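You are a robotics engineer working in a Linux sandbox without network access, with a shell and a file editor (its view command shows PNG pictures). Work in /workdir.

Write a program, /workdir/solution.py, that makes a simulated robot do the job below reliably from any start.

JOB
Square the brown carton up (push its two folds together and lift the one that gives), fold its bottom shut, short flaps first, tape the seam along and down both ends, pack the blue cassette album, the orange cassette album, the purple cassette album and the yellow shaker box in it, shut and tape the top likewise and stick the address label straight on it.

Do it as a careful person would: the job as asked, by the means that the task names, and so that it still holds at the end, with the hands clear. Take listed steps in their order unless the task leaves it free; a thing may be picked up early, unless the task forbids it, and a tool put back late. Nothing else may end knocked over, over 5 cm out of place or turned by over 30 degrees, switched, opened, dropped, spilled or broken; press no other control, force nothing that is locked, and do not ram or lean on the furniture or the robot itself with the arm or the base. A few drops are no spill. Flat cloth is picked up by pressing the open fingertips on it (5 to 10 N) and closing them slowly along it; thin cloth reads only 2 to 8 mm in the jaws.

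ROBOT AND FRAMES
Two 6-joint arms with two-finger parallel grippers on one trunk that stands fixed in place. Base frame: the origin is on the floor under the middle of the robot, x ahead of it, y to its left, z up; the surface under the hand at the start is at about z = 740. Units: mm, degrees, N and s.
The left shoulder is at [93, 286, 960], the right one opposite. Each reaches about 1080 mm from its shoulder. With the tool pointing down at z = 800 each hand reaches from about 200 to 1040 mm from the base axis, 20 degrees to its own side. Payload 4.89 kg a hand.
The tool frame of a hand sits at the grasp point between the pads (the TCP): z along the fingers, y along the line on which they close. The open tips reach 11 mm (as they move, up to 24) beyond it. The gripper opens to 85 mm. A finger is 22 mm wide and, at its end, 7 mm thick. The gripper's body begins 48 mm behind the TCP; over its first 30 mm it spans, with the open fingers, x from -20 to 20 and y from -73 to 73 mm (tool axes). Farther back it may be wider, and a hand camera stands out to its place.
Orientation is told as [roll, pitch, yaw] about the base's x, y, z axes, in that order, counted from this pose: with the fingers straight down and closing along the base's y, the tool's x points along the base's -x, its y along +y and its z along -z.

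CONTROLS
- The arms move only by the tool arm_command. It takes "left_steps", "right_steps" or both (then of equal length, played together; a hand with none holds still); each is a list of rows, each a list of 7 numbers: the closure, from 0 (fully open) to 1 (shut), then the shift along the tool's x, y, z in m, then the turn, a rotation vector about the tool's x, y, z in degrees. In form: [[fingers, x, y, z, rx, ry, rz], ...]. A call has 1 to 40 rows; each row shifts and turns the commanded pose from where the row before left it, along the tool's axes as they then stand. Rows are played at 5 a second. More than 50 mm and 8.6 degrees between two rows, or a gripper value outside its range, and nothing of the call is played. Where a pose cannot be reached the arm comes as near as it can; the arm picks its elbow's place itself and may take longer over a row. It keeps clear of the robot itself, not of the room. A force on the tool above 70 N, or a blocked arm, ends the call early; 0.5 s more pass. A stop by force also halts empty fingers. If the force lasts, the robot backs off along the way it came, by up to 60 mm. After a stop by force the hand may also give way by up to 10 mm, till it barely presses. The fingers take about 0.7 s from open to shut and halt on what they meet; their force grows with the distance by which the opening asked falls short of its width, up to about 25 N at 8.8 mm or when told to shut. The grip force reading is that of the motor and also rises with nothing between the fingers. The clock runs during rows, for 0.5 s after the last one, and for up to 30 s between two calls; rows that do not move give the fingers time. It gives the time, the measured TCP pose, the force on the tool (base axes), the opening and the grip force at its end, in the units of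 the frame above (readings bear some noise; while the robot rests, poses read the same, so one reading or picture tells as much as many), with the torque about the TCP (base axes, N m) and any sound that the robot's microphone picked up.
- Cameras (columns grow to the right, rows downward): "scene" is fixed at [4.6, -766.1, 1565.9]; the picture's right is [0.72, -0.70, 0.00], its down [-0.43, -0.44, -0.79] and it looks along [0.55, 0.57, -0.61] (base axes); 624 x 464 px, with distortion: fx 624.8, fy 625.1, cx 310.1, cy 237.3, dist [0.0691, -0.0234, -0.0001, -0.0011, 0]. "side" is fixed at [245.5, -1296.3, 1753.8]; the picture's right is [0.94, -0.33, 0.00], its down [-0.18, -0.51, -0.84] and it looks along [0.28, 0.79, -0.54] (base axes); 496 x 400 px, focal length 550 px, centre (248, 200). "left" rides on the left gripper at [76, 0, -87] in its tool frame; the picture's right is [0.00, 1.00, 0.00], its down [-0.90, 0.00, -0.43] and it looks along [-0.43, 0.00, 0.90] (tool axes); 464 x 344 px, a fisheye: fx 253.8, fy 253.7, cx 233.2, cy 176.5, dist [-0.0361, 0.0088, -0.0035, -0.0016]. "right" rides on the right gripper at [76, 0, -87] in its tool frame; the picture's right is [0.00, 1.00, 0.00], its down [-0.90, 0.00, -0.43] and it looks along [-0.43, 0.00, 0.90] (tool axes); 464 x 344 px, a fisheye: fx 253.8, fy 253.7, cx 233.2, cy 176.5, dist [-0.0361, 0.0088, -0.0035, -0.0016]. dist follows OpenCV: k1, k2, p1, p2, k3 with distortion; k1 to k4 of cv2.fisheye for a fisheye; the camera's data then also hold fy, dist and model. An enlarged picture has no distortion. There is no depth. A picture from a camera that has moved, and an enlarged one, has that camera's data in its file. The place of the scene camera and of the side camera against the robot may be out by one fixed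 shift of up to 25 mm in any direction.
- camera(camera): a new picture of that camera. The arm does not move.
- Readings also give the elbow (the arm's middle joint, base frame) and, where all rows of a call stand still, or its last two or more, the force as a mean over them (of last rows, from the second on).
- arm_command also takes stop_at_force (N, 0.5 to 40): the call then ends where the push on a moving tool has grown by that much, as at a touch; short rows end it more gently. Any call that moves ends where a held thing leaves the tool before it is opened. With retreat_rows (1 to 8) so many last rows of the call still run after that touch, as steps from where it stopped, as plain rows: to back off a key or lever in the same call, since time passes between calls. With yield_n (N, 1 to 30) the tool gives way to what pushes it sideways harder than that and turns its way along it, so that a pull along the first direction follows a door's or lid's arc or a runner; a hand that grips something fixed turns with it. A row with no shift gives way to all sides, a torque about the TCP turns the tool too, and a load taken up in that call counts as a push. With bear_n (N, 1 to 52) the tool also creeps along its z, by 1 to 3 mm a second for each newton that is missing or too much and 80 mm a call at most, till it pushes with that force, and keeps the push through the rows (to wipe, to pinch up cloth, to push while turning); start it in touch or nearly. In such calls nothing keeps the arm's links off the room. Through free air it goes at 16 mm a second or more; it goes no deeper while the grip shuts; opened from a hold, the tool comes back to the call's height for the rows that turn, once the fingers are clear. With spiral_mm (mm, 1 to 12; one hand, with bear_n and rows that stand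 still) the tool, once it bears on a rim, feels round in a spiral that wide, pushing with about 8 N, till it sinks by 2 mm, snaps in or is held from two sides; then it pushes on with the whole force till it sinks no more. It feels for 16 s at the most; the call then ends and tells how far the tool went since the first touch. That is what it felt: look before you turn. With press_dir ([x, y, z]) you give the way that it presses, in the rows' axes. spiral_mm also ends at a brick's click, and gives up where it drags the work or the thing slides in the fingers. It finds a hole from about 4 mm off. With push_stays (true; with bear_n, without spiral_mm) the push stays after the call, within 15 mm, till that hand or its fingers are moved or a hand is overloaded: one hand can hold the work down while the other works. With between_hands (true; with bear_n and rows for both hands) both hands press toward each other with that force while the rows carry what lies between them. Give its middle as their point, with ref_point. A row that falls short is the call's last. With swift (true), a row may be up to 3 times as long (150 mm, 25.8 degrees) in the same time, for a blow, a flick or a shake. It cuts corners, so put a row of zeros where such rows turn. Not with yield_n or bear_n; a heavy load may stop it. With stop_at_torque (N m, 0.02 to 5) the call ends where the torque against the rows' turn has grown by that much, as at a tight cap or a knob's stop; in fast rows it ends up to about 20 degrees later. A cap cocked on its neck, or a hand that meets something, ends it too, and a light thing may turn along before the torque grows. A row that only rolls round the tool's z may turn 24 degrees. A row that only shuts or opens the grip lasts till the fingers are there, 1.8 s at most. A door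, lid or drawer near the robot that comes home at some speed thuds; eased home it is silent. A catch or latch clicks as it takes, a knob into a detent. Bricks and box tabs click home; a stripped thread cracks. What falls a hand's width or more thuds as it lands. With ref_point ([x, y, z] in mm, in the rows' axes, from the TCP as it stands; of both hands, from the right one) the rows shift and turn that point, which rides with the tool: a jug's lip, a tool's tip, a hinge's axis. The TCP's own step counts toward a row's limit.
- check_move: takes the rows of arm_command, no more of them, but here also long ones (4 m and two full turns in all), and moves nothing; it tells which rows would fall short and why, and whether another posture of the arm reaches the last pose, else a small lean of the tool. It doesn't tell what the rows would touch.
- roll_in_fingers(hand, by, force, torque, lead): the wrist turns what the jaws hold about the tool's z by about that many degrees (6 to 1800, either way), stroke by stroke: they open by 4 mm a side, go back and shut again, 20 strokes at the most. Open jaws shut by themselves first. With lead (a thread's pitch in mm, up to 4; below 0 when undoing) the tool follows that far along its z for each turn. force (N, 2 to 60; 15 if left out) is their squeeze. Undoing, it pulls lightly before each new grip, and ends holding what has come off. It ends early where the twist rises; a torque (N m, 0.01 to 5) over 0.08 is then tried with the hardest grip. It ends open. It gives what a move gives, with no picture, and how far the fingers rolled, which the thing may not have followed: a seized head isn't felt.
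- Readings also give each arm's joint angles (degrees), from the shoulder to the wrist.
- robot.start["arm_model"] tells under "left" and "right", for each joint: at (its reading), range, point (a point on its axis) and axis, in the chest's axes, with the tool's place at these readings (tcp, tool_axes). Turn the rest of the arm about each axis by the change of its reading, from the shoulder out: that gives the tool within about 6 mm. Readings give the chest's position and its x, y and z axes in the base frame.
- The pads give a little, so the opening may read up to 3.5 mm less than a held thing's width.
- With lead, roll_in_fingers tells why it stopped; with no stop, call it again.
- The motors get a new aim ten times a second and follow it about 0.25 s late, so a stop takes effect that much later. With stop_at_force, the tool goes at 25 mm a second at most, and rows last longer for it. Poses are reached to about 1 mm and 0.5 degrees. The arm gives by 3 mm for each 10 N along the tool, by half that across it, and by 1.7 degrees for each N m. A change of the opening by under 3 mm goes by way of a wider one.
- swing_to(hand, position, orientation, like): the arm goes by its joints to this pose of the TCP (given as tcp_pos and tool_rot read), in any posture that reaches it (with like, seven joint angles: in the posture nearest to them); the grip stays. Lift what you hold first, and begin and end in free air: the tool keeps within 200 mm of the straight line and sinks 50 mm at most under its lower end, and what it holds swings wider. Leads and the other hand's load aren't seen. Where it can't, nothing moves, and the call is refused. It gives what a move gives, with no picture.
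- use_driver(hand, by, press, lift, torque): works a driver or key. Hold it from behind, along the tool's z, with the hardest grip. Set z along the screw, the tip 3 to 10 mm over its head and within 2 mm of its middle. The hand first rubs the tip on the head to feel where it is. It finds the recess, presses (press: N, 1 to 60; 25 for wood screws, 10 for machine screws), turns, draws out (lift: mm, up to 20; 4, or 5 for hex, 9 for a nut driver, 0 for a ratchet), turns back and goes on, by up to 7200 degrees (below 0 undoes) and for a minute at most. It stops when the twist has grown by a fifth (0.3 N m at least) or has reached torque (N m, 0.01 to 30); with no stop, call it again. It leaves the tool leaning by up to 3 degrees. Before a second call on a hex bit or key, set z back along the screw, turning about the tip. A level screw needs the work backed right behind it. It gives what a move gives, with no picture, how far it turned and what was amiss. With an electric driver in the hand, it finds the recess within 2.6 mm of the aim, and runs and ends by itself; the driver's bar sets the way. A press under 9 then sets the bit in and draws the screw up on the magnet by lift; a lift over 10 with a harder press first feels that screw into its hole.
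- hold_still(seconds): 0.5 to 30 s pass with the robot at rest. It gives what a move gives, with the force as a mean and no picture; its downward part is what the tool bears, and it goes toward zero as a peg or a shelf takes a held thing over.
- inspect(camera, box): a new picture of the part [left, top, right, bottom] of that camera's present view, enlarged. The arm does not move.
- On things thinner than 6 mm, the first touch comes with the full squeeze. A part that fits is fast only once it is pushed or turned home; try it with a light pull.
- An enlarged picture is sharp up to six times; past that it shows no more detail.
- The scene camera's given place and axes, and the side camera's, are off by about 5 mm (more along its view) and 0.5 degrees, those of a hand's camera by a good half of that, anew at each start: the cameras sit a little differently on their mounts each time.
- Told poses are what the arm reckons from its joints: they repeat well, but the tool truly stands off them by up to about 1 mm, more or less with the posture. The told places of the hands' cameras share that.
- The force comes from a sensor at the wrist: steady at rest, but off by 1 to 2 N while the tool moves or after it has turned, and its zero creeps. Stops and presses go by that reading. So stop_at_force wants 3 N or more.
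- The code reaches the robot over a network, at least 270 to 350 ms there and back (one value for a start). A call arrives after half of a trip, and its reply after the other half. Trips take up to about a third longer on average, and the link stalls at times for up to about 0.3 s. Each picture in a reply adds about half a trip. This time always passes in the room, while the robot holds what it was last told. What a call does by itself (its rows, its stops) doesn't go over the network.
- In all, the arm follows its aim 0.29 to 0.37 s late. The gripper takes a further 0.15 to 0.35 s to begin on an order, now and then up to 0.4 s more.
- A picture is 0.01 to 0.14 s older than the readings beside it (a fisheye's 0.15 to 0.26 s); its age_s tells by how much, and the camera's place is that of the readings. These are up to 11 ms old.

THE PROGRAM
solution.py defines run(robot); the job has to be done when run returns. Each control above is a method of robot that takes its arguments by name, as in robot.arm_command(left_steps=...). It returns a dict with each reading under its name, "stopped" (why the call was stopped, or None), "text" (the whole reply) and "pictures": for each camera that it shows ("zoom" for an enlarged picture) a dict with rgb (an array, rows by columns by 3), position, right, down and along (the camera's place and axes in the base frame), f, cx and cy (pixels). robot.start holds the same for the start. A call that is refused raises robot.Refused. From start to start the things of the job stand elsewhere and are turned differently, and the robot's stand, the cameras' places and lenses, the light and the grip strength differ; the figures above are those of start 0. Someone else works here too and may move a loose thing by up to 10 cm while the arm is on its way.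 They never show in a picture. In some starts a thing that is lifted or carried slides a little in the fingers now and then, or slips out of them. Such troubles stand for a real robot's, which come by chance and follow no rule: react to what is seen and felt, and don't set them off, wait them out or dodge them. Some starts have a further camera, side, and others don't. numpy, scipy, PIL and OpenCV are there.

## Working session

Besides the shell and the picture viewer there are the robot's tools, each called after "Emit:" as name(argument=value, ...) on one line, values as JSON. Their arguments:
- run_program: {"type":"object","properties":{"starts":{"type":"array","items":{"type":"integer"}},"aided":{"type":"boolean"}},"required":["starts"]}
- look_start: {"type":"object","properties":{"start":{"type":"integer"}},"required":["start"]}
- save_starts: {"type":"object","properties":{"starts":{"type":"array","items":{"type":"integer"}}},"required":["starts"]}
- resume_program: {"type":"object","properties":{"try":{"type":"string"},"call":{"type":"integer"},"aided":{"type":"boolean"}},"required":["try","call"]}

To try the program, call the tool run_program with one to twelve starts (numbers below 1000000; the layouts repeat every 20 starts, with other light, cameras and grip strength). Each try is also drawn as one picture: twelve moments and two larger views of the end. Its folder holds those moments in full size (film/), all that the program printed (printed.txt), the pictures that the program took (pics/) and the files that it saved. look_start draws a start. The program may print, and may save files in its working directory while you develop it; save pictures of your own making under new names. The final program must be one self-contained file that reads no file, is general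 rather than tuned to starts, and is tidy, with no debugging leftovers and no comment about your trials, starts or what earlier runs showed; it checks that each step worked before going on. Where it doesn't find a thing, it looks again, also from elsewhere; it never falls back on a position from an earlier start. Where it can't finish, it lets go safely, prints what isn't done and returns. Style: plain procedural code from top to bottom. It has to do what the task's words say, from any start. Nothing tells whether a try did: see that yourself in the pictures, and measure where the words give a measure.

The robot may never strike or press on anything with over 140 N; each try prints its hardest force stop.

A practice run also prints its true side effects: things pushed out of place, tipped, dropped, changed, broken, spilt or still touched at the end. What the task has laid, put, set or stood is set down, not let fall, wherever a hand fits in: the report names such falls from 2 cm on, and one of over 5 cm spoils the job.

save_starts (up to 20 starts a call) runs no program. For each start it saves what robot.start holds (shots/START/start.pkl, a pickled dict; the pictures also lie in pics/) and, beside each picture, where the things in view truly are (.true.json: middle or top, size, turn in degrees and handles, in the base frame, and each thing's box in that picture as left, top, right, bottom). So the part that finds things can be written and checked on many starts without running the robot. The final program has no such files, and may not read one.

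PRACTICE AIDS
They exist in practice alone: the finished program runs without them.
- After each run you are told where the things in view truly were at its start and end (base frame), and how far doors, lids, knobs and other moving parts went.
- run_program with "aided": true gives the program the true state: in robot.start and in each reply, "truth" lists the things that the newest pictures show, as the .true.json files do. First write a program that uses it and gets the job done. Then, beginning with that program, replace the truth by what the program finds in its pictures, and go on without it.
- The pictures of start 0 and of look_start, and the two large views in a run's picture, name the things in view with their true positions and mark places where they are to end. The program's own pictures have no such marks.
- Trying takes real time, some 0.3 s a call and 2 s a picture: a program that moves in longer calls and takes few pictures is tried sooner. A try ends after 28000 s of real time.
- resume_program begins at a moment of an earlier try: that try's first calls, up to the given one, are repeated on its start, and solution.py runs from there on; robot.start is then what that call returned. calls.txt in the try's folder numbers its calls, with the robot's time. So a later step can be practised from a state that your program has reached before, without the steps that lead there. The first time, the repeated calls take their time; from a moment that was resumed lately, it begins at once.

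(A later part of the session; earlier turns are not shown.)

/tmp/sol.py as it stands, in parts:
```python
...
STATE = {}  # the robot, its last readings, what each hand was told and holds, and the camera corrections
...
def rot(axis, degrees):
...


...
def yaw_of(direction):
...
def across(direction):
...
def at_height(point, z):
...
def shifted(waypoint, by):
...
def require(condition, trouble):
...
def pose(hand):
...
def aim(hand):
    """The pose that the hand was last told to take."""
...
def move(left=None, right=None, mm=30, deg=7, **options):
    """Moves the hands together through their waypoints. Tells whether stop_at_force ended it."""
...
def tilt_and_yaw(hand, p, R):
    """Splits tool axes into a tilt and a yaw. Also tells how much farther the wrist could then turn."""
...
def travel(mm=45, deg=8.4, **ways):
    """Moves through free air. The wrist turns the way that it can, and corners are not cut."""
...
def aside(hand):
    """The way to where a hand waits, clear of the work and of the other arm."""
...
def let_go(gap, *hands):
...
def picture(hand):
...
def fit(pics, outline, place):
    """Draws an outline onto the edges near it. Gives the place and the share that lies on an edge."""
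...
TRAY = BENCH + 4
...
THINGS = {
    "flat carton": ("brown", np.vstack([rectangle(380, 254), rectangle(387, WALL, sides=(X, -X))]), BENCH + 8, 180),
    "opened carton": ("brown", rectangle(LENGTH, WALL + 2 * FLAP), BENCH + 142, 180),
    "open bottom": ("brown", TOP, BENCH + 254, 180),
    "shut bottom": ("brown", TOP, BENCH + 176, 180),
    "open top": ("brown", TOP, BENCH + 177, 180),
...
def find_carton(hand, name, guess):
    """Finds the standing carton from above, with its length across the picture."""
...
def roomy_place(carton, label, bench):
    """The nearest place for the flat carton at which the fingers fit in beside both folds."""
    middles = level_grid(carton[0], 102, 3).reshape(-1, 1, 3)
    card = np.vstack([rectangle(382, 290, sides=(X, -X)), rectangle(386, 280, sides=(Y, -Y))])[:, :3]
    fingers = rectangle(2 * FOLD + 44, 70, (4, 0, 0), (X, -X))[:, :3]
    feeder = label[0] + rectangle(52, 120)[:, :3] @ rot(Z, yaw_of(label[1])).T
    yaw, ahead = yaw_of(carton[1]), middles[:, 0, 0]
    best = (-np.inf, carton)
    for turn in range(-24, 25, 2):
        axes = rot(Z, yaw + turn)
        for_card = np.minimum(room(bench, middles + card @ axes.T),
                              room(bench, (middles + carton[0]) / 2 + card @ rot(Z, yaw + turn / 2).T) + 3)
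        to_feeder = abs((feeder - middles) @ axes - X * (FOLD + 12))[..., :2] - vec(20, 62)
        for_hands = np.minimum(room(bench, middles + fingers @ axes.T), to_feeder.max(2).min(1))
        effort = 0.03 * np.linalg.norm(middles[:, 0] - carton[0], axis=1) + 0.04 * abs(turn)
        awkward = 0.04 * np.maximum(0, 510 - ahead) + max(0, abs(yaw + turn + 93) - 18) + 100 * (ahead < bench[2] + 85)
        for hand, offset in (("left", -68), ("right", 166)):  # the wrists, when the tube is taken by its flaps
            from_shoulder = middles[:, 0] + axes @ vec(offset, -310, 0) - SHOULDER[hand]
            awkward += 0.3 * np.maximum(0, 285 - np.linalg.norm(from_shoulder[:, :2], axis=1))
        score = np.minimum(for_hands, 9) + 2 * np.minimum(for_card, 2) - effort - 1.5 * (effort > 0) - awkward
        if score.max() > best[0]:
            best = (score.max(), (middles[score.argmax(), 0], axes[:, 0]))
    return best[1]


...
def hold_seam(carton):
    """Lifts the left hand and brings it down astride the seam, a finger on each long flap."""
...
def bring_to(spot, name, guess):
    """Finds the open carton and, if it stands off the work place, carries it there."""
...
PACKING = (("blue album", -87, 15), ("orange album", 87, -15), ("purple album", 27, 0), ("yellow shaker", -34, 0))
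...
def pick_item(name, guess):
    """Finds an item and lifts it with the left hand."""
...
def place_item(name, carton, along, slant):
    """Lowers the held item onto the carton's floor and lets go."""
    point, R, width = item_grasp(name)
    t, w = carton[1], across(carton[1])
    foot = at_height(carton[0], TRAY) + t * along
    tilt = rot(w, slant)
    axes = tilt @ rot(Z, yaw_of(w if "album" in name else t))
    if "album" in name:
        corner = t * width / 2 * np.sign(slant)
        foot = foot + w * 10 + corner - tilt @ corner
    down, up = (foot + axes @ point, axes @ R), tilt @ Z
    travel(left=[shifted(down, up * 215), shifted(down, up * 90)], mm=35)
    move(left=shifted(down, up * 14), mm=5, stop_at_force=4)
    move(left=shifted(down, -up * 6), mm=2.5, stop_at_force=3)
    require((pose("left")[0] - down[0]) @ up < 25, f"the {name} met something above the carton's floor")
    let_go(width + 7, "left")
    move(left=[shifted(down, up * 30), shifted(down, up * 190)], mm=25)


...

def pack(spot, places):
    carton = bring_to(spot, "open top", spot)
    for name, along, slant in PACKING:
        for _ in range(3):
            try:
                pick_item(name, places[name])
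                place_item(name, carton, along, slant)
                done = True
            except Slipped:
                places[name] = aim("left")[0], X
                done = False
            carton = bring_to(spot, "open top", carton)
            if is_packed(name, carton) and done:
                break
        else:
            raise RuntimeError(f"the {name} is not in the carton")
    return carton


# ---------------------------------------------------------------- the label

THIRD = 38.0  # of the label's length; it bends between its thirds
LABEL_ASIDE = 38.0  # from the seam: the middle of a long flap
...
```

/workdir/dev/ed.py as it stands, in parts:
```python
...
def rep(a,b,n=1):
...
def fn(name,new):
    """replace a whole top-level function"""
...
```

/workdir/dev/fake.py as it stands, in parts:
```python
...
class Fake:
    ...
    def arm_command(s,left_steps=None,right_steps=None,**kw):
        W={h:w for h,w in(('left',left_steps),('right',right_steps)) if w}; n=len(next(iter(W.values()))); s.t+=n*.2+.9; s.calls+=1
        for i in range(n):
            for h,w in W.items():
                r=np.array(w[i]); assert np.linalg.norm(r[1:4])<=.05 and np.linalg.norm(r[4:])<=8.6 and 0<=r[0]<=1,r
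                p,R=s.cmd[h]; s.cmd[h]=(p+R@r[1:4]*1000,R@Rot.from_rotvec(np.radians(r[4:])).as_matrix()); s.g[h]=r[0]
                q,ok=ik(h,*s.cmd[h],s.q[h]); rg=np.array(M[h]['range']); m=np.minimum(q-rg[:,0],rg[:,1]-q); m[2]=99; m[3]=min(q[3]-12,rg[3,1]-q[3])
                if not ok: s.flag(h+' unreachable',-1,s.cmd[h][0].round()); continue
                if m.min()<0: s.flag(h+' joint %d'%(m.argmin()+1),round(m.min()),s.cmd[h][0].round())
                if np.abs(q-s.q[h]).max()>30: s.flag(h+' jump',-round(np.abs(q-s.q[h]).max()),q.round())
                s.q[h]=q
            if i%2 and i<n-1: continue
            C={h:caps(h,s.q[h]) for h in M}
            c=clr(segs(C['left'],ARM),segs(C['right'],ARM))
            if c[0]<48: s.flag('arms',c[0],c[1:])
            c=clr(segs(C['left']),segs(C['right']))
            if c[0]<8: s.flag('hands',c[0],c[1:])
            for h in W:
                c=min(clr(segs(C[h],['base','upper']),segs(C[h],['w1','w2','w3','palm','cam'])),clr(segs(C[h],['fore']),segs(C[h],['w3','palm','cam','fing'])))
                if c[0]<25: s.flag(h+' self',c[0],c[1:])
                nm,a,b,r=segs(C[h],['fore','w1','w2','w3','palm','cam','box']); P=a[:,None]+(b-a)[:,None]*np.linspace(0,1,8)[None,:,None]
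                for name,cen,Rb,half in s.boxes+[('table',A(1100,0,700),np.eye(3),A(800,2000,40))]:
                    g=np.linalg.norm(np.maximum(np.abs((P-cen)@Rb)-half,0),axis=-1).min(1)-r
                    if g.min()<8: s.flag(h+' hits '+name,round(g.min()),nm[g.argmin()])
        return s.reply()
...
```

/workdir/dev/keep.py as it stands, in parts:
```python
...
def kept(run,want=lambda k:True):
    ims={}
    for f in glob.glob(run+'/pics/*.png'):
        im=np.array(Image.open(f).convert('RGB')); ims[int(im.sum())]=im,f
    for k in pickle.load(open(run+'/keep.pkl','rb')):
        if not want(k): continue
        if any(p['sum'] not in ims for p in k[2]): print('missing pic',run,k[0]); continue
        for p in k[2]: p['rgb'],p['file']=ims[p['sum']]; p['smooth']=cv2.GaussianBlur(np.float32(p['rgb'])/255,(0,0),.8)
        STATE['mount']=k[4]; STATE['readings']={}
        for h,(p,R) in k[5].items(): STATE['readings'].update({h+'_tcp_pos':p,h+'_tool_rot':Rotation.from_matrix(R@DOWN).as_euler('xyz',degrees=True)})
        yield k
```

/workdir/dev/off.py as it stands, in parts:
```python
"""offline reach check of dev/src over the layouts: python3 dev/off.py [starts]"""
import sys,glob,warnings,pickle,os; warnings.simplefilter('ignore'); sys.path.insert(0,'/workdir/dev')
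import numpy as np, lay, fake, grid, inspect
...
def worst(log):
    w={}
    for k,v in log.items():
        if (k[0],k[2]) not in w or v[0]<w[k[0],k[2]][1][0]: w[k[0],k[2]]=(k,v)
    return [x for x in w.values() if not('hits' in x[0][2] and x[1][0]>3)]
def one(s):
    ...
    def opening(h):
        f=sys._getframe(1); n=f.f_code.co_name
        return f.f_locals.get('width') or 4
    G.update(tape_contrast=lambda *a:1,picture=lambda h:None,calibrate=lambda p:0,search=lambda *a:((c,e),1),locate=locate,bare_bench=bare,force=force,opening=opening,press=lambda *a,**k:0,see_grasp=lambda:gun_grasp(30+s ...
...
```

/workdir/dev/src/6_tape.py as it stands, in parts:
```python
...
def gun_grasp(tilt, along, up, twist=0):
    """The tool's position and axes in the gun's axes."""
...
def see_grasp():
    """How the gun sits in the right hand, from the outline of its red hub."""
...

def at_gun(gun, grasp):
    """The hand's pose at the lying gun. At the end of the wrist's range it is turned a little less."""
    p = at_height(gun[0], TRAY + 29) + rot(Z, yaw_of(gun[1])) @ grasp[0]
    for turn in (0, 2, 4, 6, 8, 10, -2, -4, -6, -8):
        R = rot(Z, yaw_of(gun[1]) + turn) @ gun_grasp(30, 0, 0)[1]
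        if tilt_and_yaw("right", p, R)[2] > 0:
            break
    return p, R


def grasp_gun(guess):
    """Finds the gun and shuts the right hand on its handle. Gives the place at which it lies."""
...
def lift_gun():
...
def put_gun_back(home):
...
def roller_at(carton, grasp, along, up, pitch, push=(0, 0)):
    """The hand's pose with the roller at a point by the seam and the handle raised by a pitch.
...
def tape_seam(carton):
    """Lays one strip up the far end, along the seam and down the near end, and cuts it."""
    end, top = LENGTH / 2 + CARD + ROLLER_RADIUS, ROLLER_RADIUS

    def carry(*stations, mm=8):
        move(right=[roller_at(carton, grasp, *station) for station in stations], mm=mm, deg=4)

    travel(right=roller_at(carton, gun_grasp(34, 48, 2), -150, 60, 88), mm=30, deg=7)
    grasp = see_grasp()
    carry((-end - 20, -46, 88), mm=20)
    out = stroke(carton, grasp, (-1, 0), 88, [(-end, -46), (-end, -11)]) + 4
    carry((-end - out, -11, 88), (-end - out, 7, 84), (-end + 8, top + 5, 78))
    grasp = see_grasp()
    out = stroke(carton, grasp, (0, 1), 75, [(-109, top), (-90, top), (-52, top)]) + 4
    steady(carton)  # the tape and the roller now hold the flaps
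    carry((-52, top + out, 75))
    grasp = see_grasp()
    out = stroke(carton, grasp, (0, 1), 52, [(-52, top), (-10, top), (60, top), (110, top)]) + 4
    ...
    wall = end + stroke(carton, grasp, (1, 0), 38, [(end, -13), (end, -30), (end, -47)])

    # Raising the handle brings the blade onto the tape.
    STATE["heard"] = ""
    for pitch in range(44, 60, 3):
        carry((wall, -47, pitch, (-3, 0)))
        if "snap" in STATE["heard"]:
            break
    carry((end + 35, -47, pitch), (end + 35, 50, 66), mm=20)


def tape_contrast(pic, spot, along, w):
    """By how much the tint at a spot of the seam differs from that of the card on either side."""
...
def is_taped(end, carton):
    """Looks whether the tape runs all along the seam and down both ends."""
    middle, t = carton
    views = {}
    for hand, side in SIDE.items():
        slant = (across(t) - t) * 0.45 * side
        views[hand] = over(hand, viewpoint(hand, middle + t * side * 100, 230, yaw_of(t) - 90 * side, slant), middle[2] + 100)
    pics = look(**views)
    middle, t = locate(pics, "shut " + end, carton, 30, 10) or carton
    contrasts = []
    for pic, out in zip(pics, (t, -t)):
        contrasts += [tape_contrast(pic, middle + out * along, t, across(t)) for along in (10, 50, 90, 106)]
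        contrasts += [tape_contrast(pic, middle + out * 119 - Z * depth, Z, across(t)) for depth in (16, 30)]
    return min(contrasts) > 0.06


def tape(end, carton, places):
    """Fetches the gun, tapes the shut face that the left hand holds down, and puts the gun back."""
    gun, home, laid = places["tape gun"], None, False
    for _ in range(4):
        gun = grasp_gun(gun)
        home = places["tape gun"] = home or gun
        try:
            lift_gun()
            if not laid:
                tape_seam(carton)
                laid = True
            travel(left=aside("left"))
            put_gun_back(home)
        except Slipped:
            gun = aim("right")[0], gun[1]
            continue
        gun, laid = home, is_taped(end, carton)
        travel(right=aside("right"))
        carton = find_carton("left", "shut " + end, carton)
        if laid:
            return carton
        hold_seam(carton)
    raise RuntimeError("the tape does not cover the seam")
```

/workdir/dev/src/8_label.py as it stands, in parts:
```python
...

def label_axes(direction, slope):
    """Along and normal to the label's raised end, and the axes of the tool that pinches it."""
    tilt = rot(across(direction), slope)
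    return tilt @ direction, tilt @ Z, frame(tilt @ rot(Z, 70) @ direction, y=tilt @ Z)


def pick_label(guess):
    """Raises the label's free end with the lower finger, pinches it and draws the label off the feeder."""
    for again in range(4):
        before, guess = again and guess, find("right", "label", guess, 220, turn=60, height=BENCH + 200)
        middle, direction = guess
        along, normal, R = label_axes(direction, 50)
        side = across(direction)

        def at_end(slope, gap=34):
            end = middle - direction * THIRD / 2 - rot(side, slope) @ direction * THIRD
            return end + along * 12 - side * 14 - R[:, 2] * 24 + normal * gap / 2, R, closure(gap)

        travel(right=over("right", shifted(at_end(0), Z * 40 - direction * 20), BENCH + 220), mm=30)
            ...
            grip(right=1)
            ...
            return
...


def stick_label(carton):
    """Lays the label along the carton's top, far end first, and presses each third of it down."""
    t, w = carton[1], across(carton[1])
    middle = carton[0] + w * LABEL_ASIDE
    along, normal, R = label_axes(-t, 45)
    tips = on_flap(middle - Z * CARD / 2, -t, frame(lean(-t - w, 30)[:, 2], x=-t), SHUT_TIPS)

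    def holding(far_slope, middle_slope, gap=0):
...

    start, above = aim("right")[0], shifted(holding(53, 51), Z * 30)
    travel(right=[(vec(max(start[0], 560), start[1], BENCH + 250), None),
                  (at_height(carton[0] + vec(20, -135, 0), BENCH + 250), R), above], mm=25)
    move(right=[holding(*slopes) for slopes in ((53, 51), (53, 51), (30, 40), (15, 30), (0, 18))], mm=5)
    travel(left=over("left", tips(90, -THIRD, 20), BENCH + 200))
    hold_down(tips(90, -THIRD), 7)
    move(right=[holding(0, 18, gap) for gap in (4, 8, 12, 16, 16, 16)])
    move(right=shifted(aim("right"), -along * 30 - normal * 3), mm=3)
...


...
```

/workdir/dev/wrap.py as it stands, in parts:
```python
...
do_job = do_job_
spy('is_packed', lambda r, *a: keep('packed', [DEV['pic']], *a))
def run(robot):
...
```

```bash
cd /workdir; sed -i "s/STATE\['readings'\]={}/STATE['readings']={}; STATE['aim']={}/" dev/keep.py; python3 dev/grasps.py 2>&1 | tail -14 | cut -c1-170; sed -i "s/if c\[0\]<25: s.flag(h+' self'/if c[0]<(38 if c[1]!='fore' else 25): s.flag(h+' self'/; s/if g.min()<8: s.flag/if g.min()<(25 if name=='feeder' and nm[g.argmin()] in ARM else 8): s.flag/" dev/fake.py; sed -i "s/not('hits' in x\[0\]\[2\] and x\[1\]\[0\]>3)/not('hits' in x[0][2] and 'feeder' not in x[0][2] and x[1][0]>3)/" dev/off.py
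cp dev/src/8_label.py /tmp/8.bak; for c in "45 70" "60 70" "60 74" "70 74"; do set -- $c; sed "s/label_axes(-t, 45)/label_axes(-t, $1)/; s/rot(Z, 70)/rot(Z, $2)/" /tmp/8.bak > dev/src/8_label.py; echo == $c; OMP_NUM_THREADS=1 python3 dev/off.py 8 19 | cut -c1-75 | ( [ "$c" = "45 70" ] && cat || grep label ); done; cp /tmp/8.bak dev/src/8_label.py
```

```text
045_start28 100:0,1,2 106:-1,1,0 130:2,22,-7 139:0,0,2 159:0,-1,3
045_start31 109:1,2,-3 115:1,2,0 127:1,2,-1 134:2,2,-1 148:2,0,0 274:1,2,-1 280:2,3,-1 292:1,3,-2 300:1,1,0 314:2,0,1
045_start39 110:0,-2,-1 116:0,0,-2 128:0,-1,-1 136:0,0,-2 150:1,-2,0 276:0,-2,-2 282:-1,-1,-3 295:-1,-2,-4 303:-1,-1,-2 319:1,-2,0
/046_start1 96:0,-3,-2 102:-1,-1,-5 114:-2,-2,-4 121:0,-1,-3 133:2,0,1 255:-1,-2,-5 262:-1,-1,-3 275:-2,-2,-4 282:0,0,-3 293:0,-2,0
046_start10 108:-1,-2,2 114:-1,-2,0 125:-1,-1,1 132:-1,-2,1 144:-1,0,1 266:0,-1,1 272:-1,-2,2 284:-1,-2,0 292:-1,-1,1 303:-2,0,2
046_start12 96:-1,-3,-3 102:-1,-2,-3 114:-1,-3,-3 122:0,-1,-2 133:1,0,-1
046_start14 96:-1,-3,-4 102:-2,-1,-3 114:-2,-2,-3 122:0,-1,-2 134:2,2,0 256:-2,-3,-4 262:-1,-1,-5 275:-1,-2,-3 283:-1,-1,-3 294:1,1,0
046_start15 83:-1,-2,1 89:-2,-1,-2 101:-2,-2,0 109:0,-1,1 120:-1,0,-1
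046_start16 83:0,-3,0 89:0,-1,0 100:1,0,1 108:-1,0,0 119:-1,-2,-1 241:0,-2,-1 248:1,-2,-1 261:0,-1,-2 269:-1,-1,-1 280:0,-1,-1
046_start17 95:1,-2,-1 101:0,-2,-2 113:1,-1,-3 122:-1,-1,-4 134:1,0,-3 256:0,-2,-1 262:0,-2,-5 275:0,-1,-3 283:-1,-2,-2 294:1,0,-1
046_start18 83:-2,-1,-4 89:-1,0,-3 100:-2,0,-4 107:0,-1,1 119:1,-1,2
/046_start5 83:1,0,-2 89:1,1,0 102:1,1,-2 109:1,1,-1 120:1,0,-1 242:1,0,0 248:1,1,-2 260:0,2,-1 267:0,1,0 277:1,1,1
/046_start6 96:1,0,-5 106:0,1,-6 117:1,1,-5 124:1,0,-3 145:2,-3,-4 170:2,1,-1 176:1,0,-4 188:2,1,-1 196:2,1,-1 207:2,0,-4
/046_start8 96:0,0,-3 103:0,0,-5 115:-1,0,-6 122:1,2,-3 133:2,1,-1
== 45 70
8 c[474.  95.] -86.0 slide (array([-12.,  30.]), 6) spot [550.  70.] t789 n
    stand_up:724 left self 26 ('upper', 'w2')
    take:243 left self 26 ('upper', 'w2')
    grasp_gun:892 right self 32 ('upper', 'w2')
    take:243 right self 37 ('upper', 'w2')
    lift_gun:902 right self 32 ('upper', 'w2')
    put_gun_back:910 right self 29 ('upper', 'w2')
    let_go:253 right self 37 ('upper', 'w2')
    turn_over:1077 left hits leaflet 3 w3
    turn_over:1077 right hits feeder 8 w2
    pick_label:1195 right self 14 ('upper', 'w2')
19 c[492. 116.] -71.0 slide (array([18.,  0.]), -4) spot [550.  70.] t792 n
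    put_gun_back:910 right self 35 ('upper', 'w2')
    turn_over:1077 right hits feeder 8 w2
    pick_label:1195 right self 26 ('upper', 'w2')
Stopped: the label could not be gripped. Not done: stick the label on.
Stopped: the label could not be gripped. Not done: stick the label on.
== 60 70
    pick_label:1195 right self 14 ('upper', 'w2')
    pick_label:1195 right self 26 ('upper', 'w2')
Stopped: the label could not be gripped. Not done: stick the label on.
Stopped: the label could not be gripped. Not done: stick the label on.
== 60 74
    pick_label:1195 right self 37 ('upper', 'w2')
Stopped: the label could not be gripped. Not done: stick the label on.
Stopped: the label could not be gripped. Not done: stick the label on.
== 70 74
    pick_label:1195 right self 37 ('upper', 'w2')
Stopped: the label could not be gripped. Not done: stick the label on.
Stopped: the label could not be gripped. Not done: stick the label on.
```

```bash
cd /workdir; sed -i "s/get('width') or 4/get('width') or 1/" dev/off.py; for c in "45 70" "60 70" "55 74" "65 74"; do set -- $c; sed "s/label_axes(-t, 45)/label_axes(-t, $1)/; s/rot(Z, 70)/rot(Z, $2)/" /tmp/8.bak > dev/src/8_label.py; echo == $c; OMP_NUM_THREADS=1 python3 dev/off.py 8 19 | cut -c1-85 | grep -E 'stick|^[0-9]' | cut -d'[' -f1; done; cp /tmp/8.bak dev/src/8_label.py
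```

```text
== 45 70
8 c
    stick_label:1218 right jump -38 
    stick_label:1220 right hits feeder 4 w1
19 c
    stick_label:1220 right hits feeder 6 w1
== 60 70
8 c
    stick_label:1218 right jump -34 
    stick_label:1220 right hits feeder 15 w1
19 c
    stick_label:1220 right hits feeder 17 w1
== 55 74
8 c
    stick_label:1218 right jump -40 
    stick_label:1223 right hits feeder -2 w1
19 c
    stick_label:1220 right hits feeder 1 w1
== 65 74
8 c
    stick_label:1218 right jump -38 
    stick_label:1220 right hits feeder 1 w1
19 c
    stick_label:1223 right hits feeder 4 w1
```

```bash
cd /workdir; cat > /tmp/e.py <<'E'
import sys; sys.path.insert(0,'/workdir/dev')
from ed import *
rep('def label_axes(direction, slope):','def label_axes(direction, slope, skew):')
rep('tilt @ rot(Z, 70) @ direction','tilt @ rot(Z, skew) @ direction')
rep('def pick_label(guess):','def pick_label(guess, skew):')
rep('label_axes(direction, 50)','label_axes(direction, 50, skew)')
rep('def stick_label(carton):','def stick_label(carton, skew):')
rep('label_axes(-t, 45)','label_axes(-t, 60, skew)')
rep('shifted(holding(53, 51), Z * 30)','shifted(holding(66, 64), Z * 25)')
rep('((53, 51), (53, 51), (30, 40), (15, 30), (0, 18))','((66, 64), (66, 64), (40, 54), (20, 44), (0, 32))')
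rep('holding(0, 18, gap)','holding(0, 32, gap)')
rep('''    travel(left=aside("left"))
    pick_label(guess)
''','''    """Fetches the label, sticks it on and looks whether it sits straight."""
    skew = np.interp(guess[0][0], [405, 430], [74, 70])  # close to the robot the wrist has to stay off the arm
    travel(left=aside("left"))
    pick_label(guess, skew)
''')
rep('stick_label(carton)\n','stick_label(carton, skew)\n')
rep('np.maximum(0, 285 - np.linalg','np.maximum(0, 300 - np.linalg')
fn('at_gun','''
def at_gun(gun, grasp):
    """The hand's pose at the lying gun. It leans less near the robot and turns less at the wrist's limit."""
    p = at_height(gun[0], TRAY + 29) + rot(Z, yaw_of(gun[1])) @ grasp[0]
    for turn in (0, 2, 4, 6, 8, 10, -2, -4, -6, -8):
        R = rot(Z, yaw_of(gun[1]) + turn) @ gun_grasp(np.interp(p[0], [390, 470], [10, 30]), 0, 0)[1]
        if tilt_and_yaw("right", p, R)[2] > 0:
            break
    return p, R
''')
rep('''    travel(right=roller_at(carton, gun_grasp(34, 48, 2), -150, 60, 88), mm=30, deg=7)
    grasp = see_grasp()
''','''    travel(right=roller_at(carton, gun_grasp(34, 48, 2), -150, 70, 88), mm=30, deg=7)
    grasp = see_grasp()
    if grasp[0][2] > 12:
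        return False
''')
rep('''    carry((end + 35, -47, pitch), (end + 35, 50, 66), mm=20)
''','''    carry((end + 35, -47, pitch), (end + 35, 50, 66), mm=20)
    travel(left=aside("left"))
    return True
''')
rep('''down the near end, and cuts it."""''','''down the near end, and cuts it.

    Does not begin, and gives False, if the handle has slid to the very tips of the fingers.
    """''')
fn('tape','''
def tape(end, carton, places):
    """Fetches the gun, tapes the shut face that the left hand holds down, and puts the gun back."""
    gun, home, laid = places["tape gun"], None, False
    for _ in range(5):
        gun = grasp_gun(gun)
        home = places["tape gun"] = home or gun
        try:
            lift_gun()
            laid = laid or tape_seam(carton)
            put_gun_back(home)
        except Slipped:
            gun = aim("right")[0], gun[1]
            continue
        gun = home
        if laid:
            laid = is_taped(end, carton)
            travel(right=aside("right"))
            carton = find_carton("left", "shut " + end, carton)
            if laid:
                return carton
            hold_seam(carton)
    raise RuntimeError("the tape does not cover the seam")
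''')
rep('''        contrasts += [tape_contrast(pic, middle + out * 119 - Z * depth, Z, across(t)) for depth in (16, 30)]
    return min(contrasts) > 0.06''','''        contrasts += [tape_contrast(pic, middle + out * 119 - Z * depth, Z, across(t)) for depth in (16, 30)]
    return min(contrasts) > 0.045''')
E
python3 /tmp/e.py; OMP_NUM_THREADS=1 timeout 570 python3 dev/off.py | grep -v -E 'jump -3|hits feeder [12][0-9]' | grep -B1 '^ ' | grep -v '^--' | cut -c1-80
```

```text
0 c[688. -41.] -109.0 slide None spot [630.   0.] t758 n237
    open_carton:656 right hits feeder 7 palm
5 c[612.  53.] -100.0 slide (array([0., 3.]), -2) spot [630.  50.] t773 n243
    open_carton:656 right hits feeder 7 palm
7 c[700. 147.] -75.0 slide None spot [630.  90.] t764 n237
    pick_item:1117 left hits leaflet -18 box
    take:243 left hits leaflet -18 box
8 c[474.  95.] -86.0 slide (array([-9., 30.]), 10) spot [550.  70.] t779 n243
    open_carton:656 right hits feeder 8 palm
    turn_over:1083 left hits leaflet 3 w3
    turn_over:1083 right hits feeder 8 w2
    pick_label:1201 right self 36 ('upper', 'w2')
    stick_label:1226 right hits feeder 5 w1
11 c[519.  51.] -90.0 slide (array([-27.,  18.]), 2) spot [555.  60.] t777 n243
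    open_carton:656 right hits feeder 6 palm
17 c[519. 101.] -90.0 slide (array([0., 0.]), 2) spot [555.  70.] t776 n243
    open_carton:656 right hits feeder 4 palm
    stand_up:723 left self 33 ('upper', 'w2')
19 c[492. 116.] -71.0 slide (array([18.,  0.]), -4) spot [550.  70.] t782 n243
    turn_over:1083 right hits feeder 8 w2
```

```bash
cd /workdir; cat > /tmp/t.py <<'E'
import sys; sys.path.insert(0,'/workdir/dev')
from keep import *
for s in (1,5,6,10,12,14,15,16,17,18):
    o=[]
    for k in kept(f'runs/046_start{s}',lambda k:k[1]=='packed'):
        c=k[3][1]; t=c[1]; w=across(t); r=[]
        for name,along,_ in PACKING:
            pl=(at_height(c[0],THINGS[name][2]+2)+t*along+w*10*('album' in name),w)
            p,q=fit(k[2],THINGS[name][1],pl); r.append('%d'%(q*100))
        o.append(','.join(r))
    print(s,' | '.join(o))
E
python3 /tmp/t.py
```

```text
1 100,50,15,26 | 100,100,17,26 | 100,100,100,25 | 100,100,100,100
5 100,50,15,26 | 100,100,31,32 | 100,100,100,40 | 100,100,100,100
6 100,50,15,30 | 100,100,37,25 | 100,100,100,30
10 100,50,15,28 | 100,100,27,25 | 100,100,100,30 | 100,100,100,100
12 100,50,15,25
14 100,17,15,26 | 100,100,15,26 | 100,100,100,1 | 100,100,100,100
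15 100,50,15,26
16 100,52,16,36 | 100,100,40,36 | 100,100,100,34 | 100,100,100,100
17 100,50,15,26 | 100,100,17,25 | 100,100,100,0 | 100,100,100,100
18 100,37,16,26 | 100,100,33,30 | 100,100,100,44
```

```bash
cd /workdir; cat > /tmp/e.py <<'E'
import sys; sys.path.insert(0,'/workdir/dev')
from ed import *
rep('''    travel(left=[shifted(down, up * 215), shifted(down, up * 90)], mm=35)
    move(left=shifted(down, up * 14), mm=5, stop_at_force=4)
    move(left=shifted(down, -up * 6), mm=2.5, stop_at_force=3)
    require((pose("left")[0] - down[0]) @ up < 25, f"the {name} met something above the carton's floor")
    let_go(width + 7, "left")
    move(left=[shifted(down, up * 30), shifted(down, up * 190)], mm=25)
''','''    travel(left=shifted(down, up * 215), mm=35)
    if not move(left=shifted(down, up * 14), mm=5, stop_at_force=4):
        move(left=shifted(down, -up * 6), mm=2.5, stop_at_force=3)
    on_floor = (pose("left")[0] - down[0]) @ up < 32
    if on_floor:
        let_go(width + 7, "left")
    move(left=[shifted(aim("left"), up * 25), shifted(down, up * 215)], mm=25)
    return on_floor
''')
rep('''onto the carton's floor and lets go."""''','''onto the carton's floor and lets go. False if it meets something before."""''')
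fn('is_packed','''
def is_packed(name, carton, along):
    """Whether the left camera, above the open carton, sees an item's outline at its place."""
    w = across(carton[1])
    top = at_height(carton[0], THINGS[name][2] + 2) + carton[1] * along + w * 10 * ("album" in name)
    pic = picture("left")
    return any(fit([pic], THINGS[name][1], (top + w * shift, w))[1] > 0.7 for shift in (0, -10, 10, -20))
''')
fn('pack','''
def pack(spot, places):
    carton = bring_to(spot, "open top", spot)
    for name, along, slant in PACKING:
        for _ in range(4):
            try:
                if "left" in STATE["holding"]:  # the carton was not where it had been seen
                    travel(left=(aside("left")[-1][0], None))
                    carton = find_carton("right", "open top", carton)
                    travel(right=aside("right"))
                else:
                    pick_item(name, places[name])
                if place_item(name, carton, along, slant):
                    break
            except Slipped:
                places[name] = aim("left")[0], X
        else:
            raise RuntimeError(f"the {name} could not be put into the carton")
        carton = bring_to(spot, "open top", carton)
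        require(is_packed(name, carton, along), f"the {name} is not at its place in the carton")
    return carton
''')
E
python3 /tmp/e.py; OMP_NUM_THREADS=1 python3 dev/off.py 2 3 | cut -c1-100; ./build.sh dev
cat > dev/sum.sh <<'E'
#!/bin/bash
# one line per run: checks, stops, label error, biggest force
for r in "$@"; do echo "${r#runs/} still:$(grep IS_STILL $r/log.txt | awk '{printf substr($2,1,1)}') taped:$(grep IS_TAPED $r/log.txt | awk '{printf substr($2,1,1)}') packed:$(grep IS_PACKED $r/log.txt | awk '{printf substr($2,1,1)}') none:$(grep 'LOC.*NONE' $r/log.txt | grep -v flat | awk '{printf "%s%s,",$2,$3}') left:$(grep 'held thing left' $r/log.txt | awk '{printf "%s@%s,",$1,$3}') $(grep 'LOC stuck' $r/log.txt | tail -1 | cut -c19-) maxF:$(python3 -c "
import re,sys
b=(0,)
for l in open('$r/log.txt'):
    for m in re.findall(r'F\[(.*?)\]',l):
        b=max(b,(round(sum(float(x)**2 for x in m.split())**.5),l.split()[2]))
print(*b)")"; done
E
chmod +x dev/sum.sh
```

```text
2 c[617.  76.] -95.0 slide None spot [630.  60.] t777 n241
3 c[675.  49.] -92.0 slide (array([-81.,  15.]), 2) spot [630.  50.] t804 n247
```

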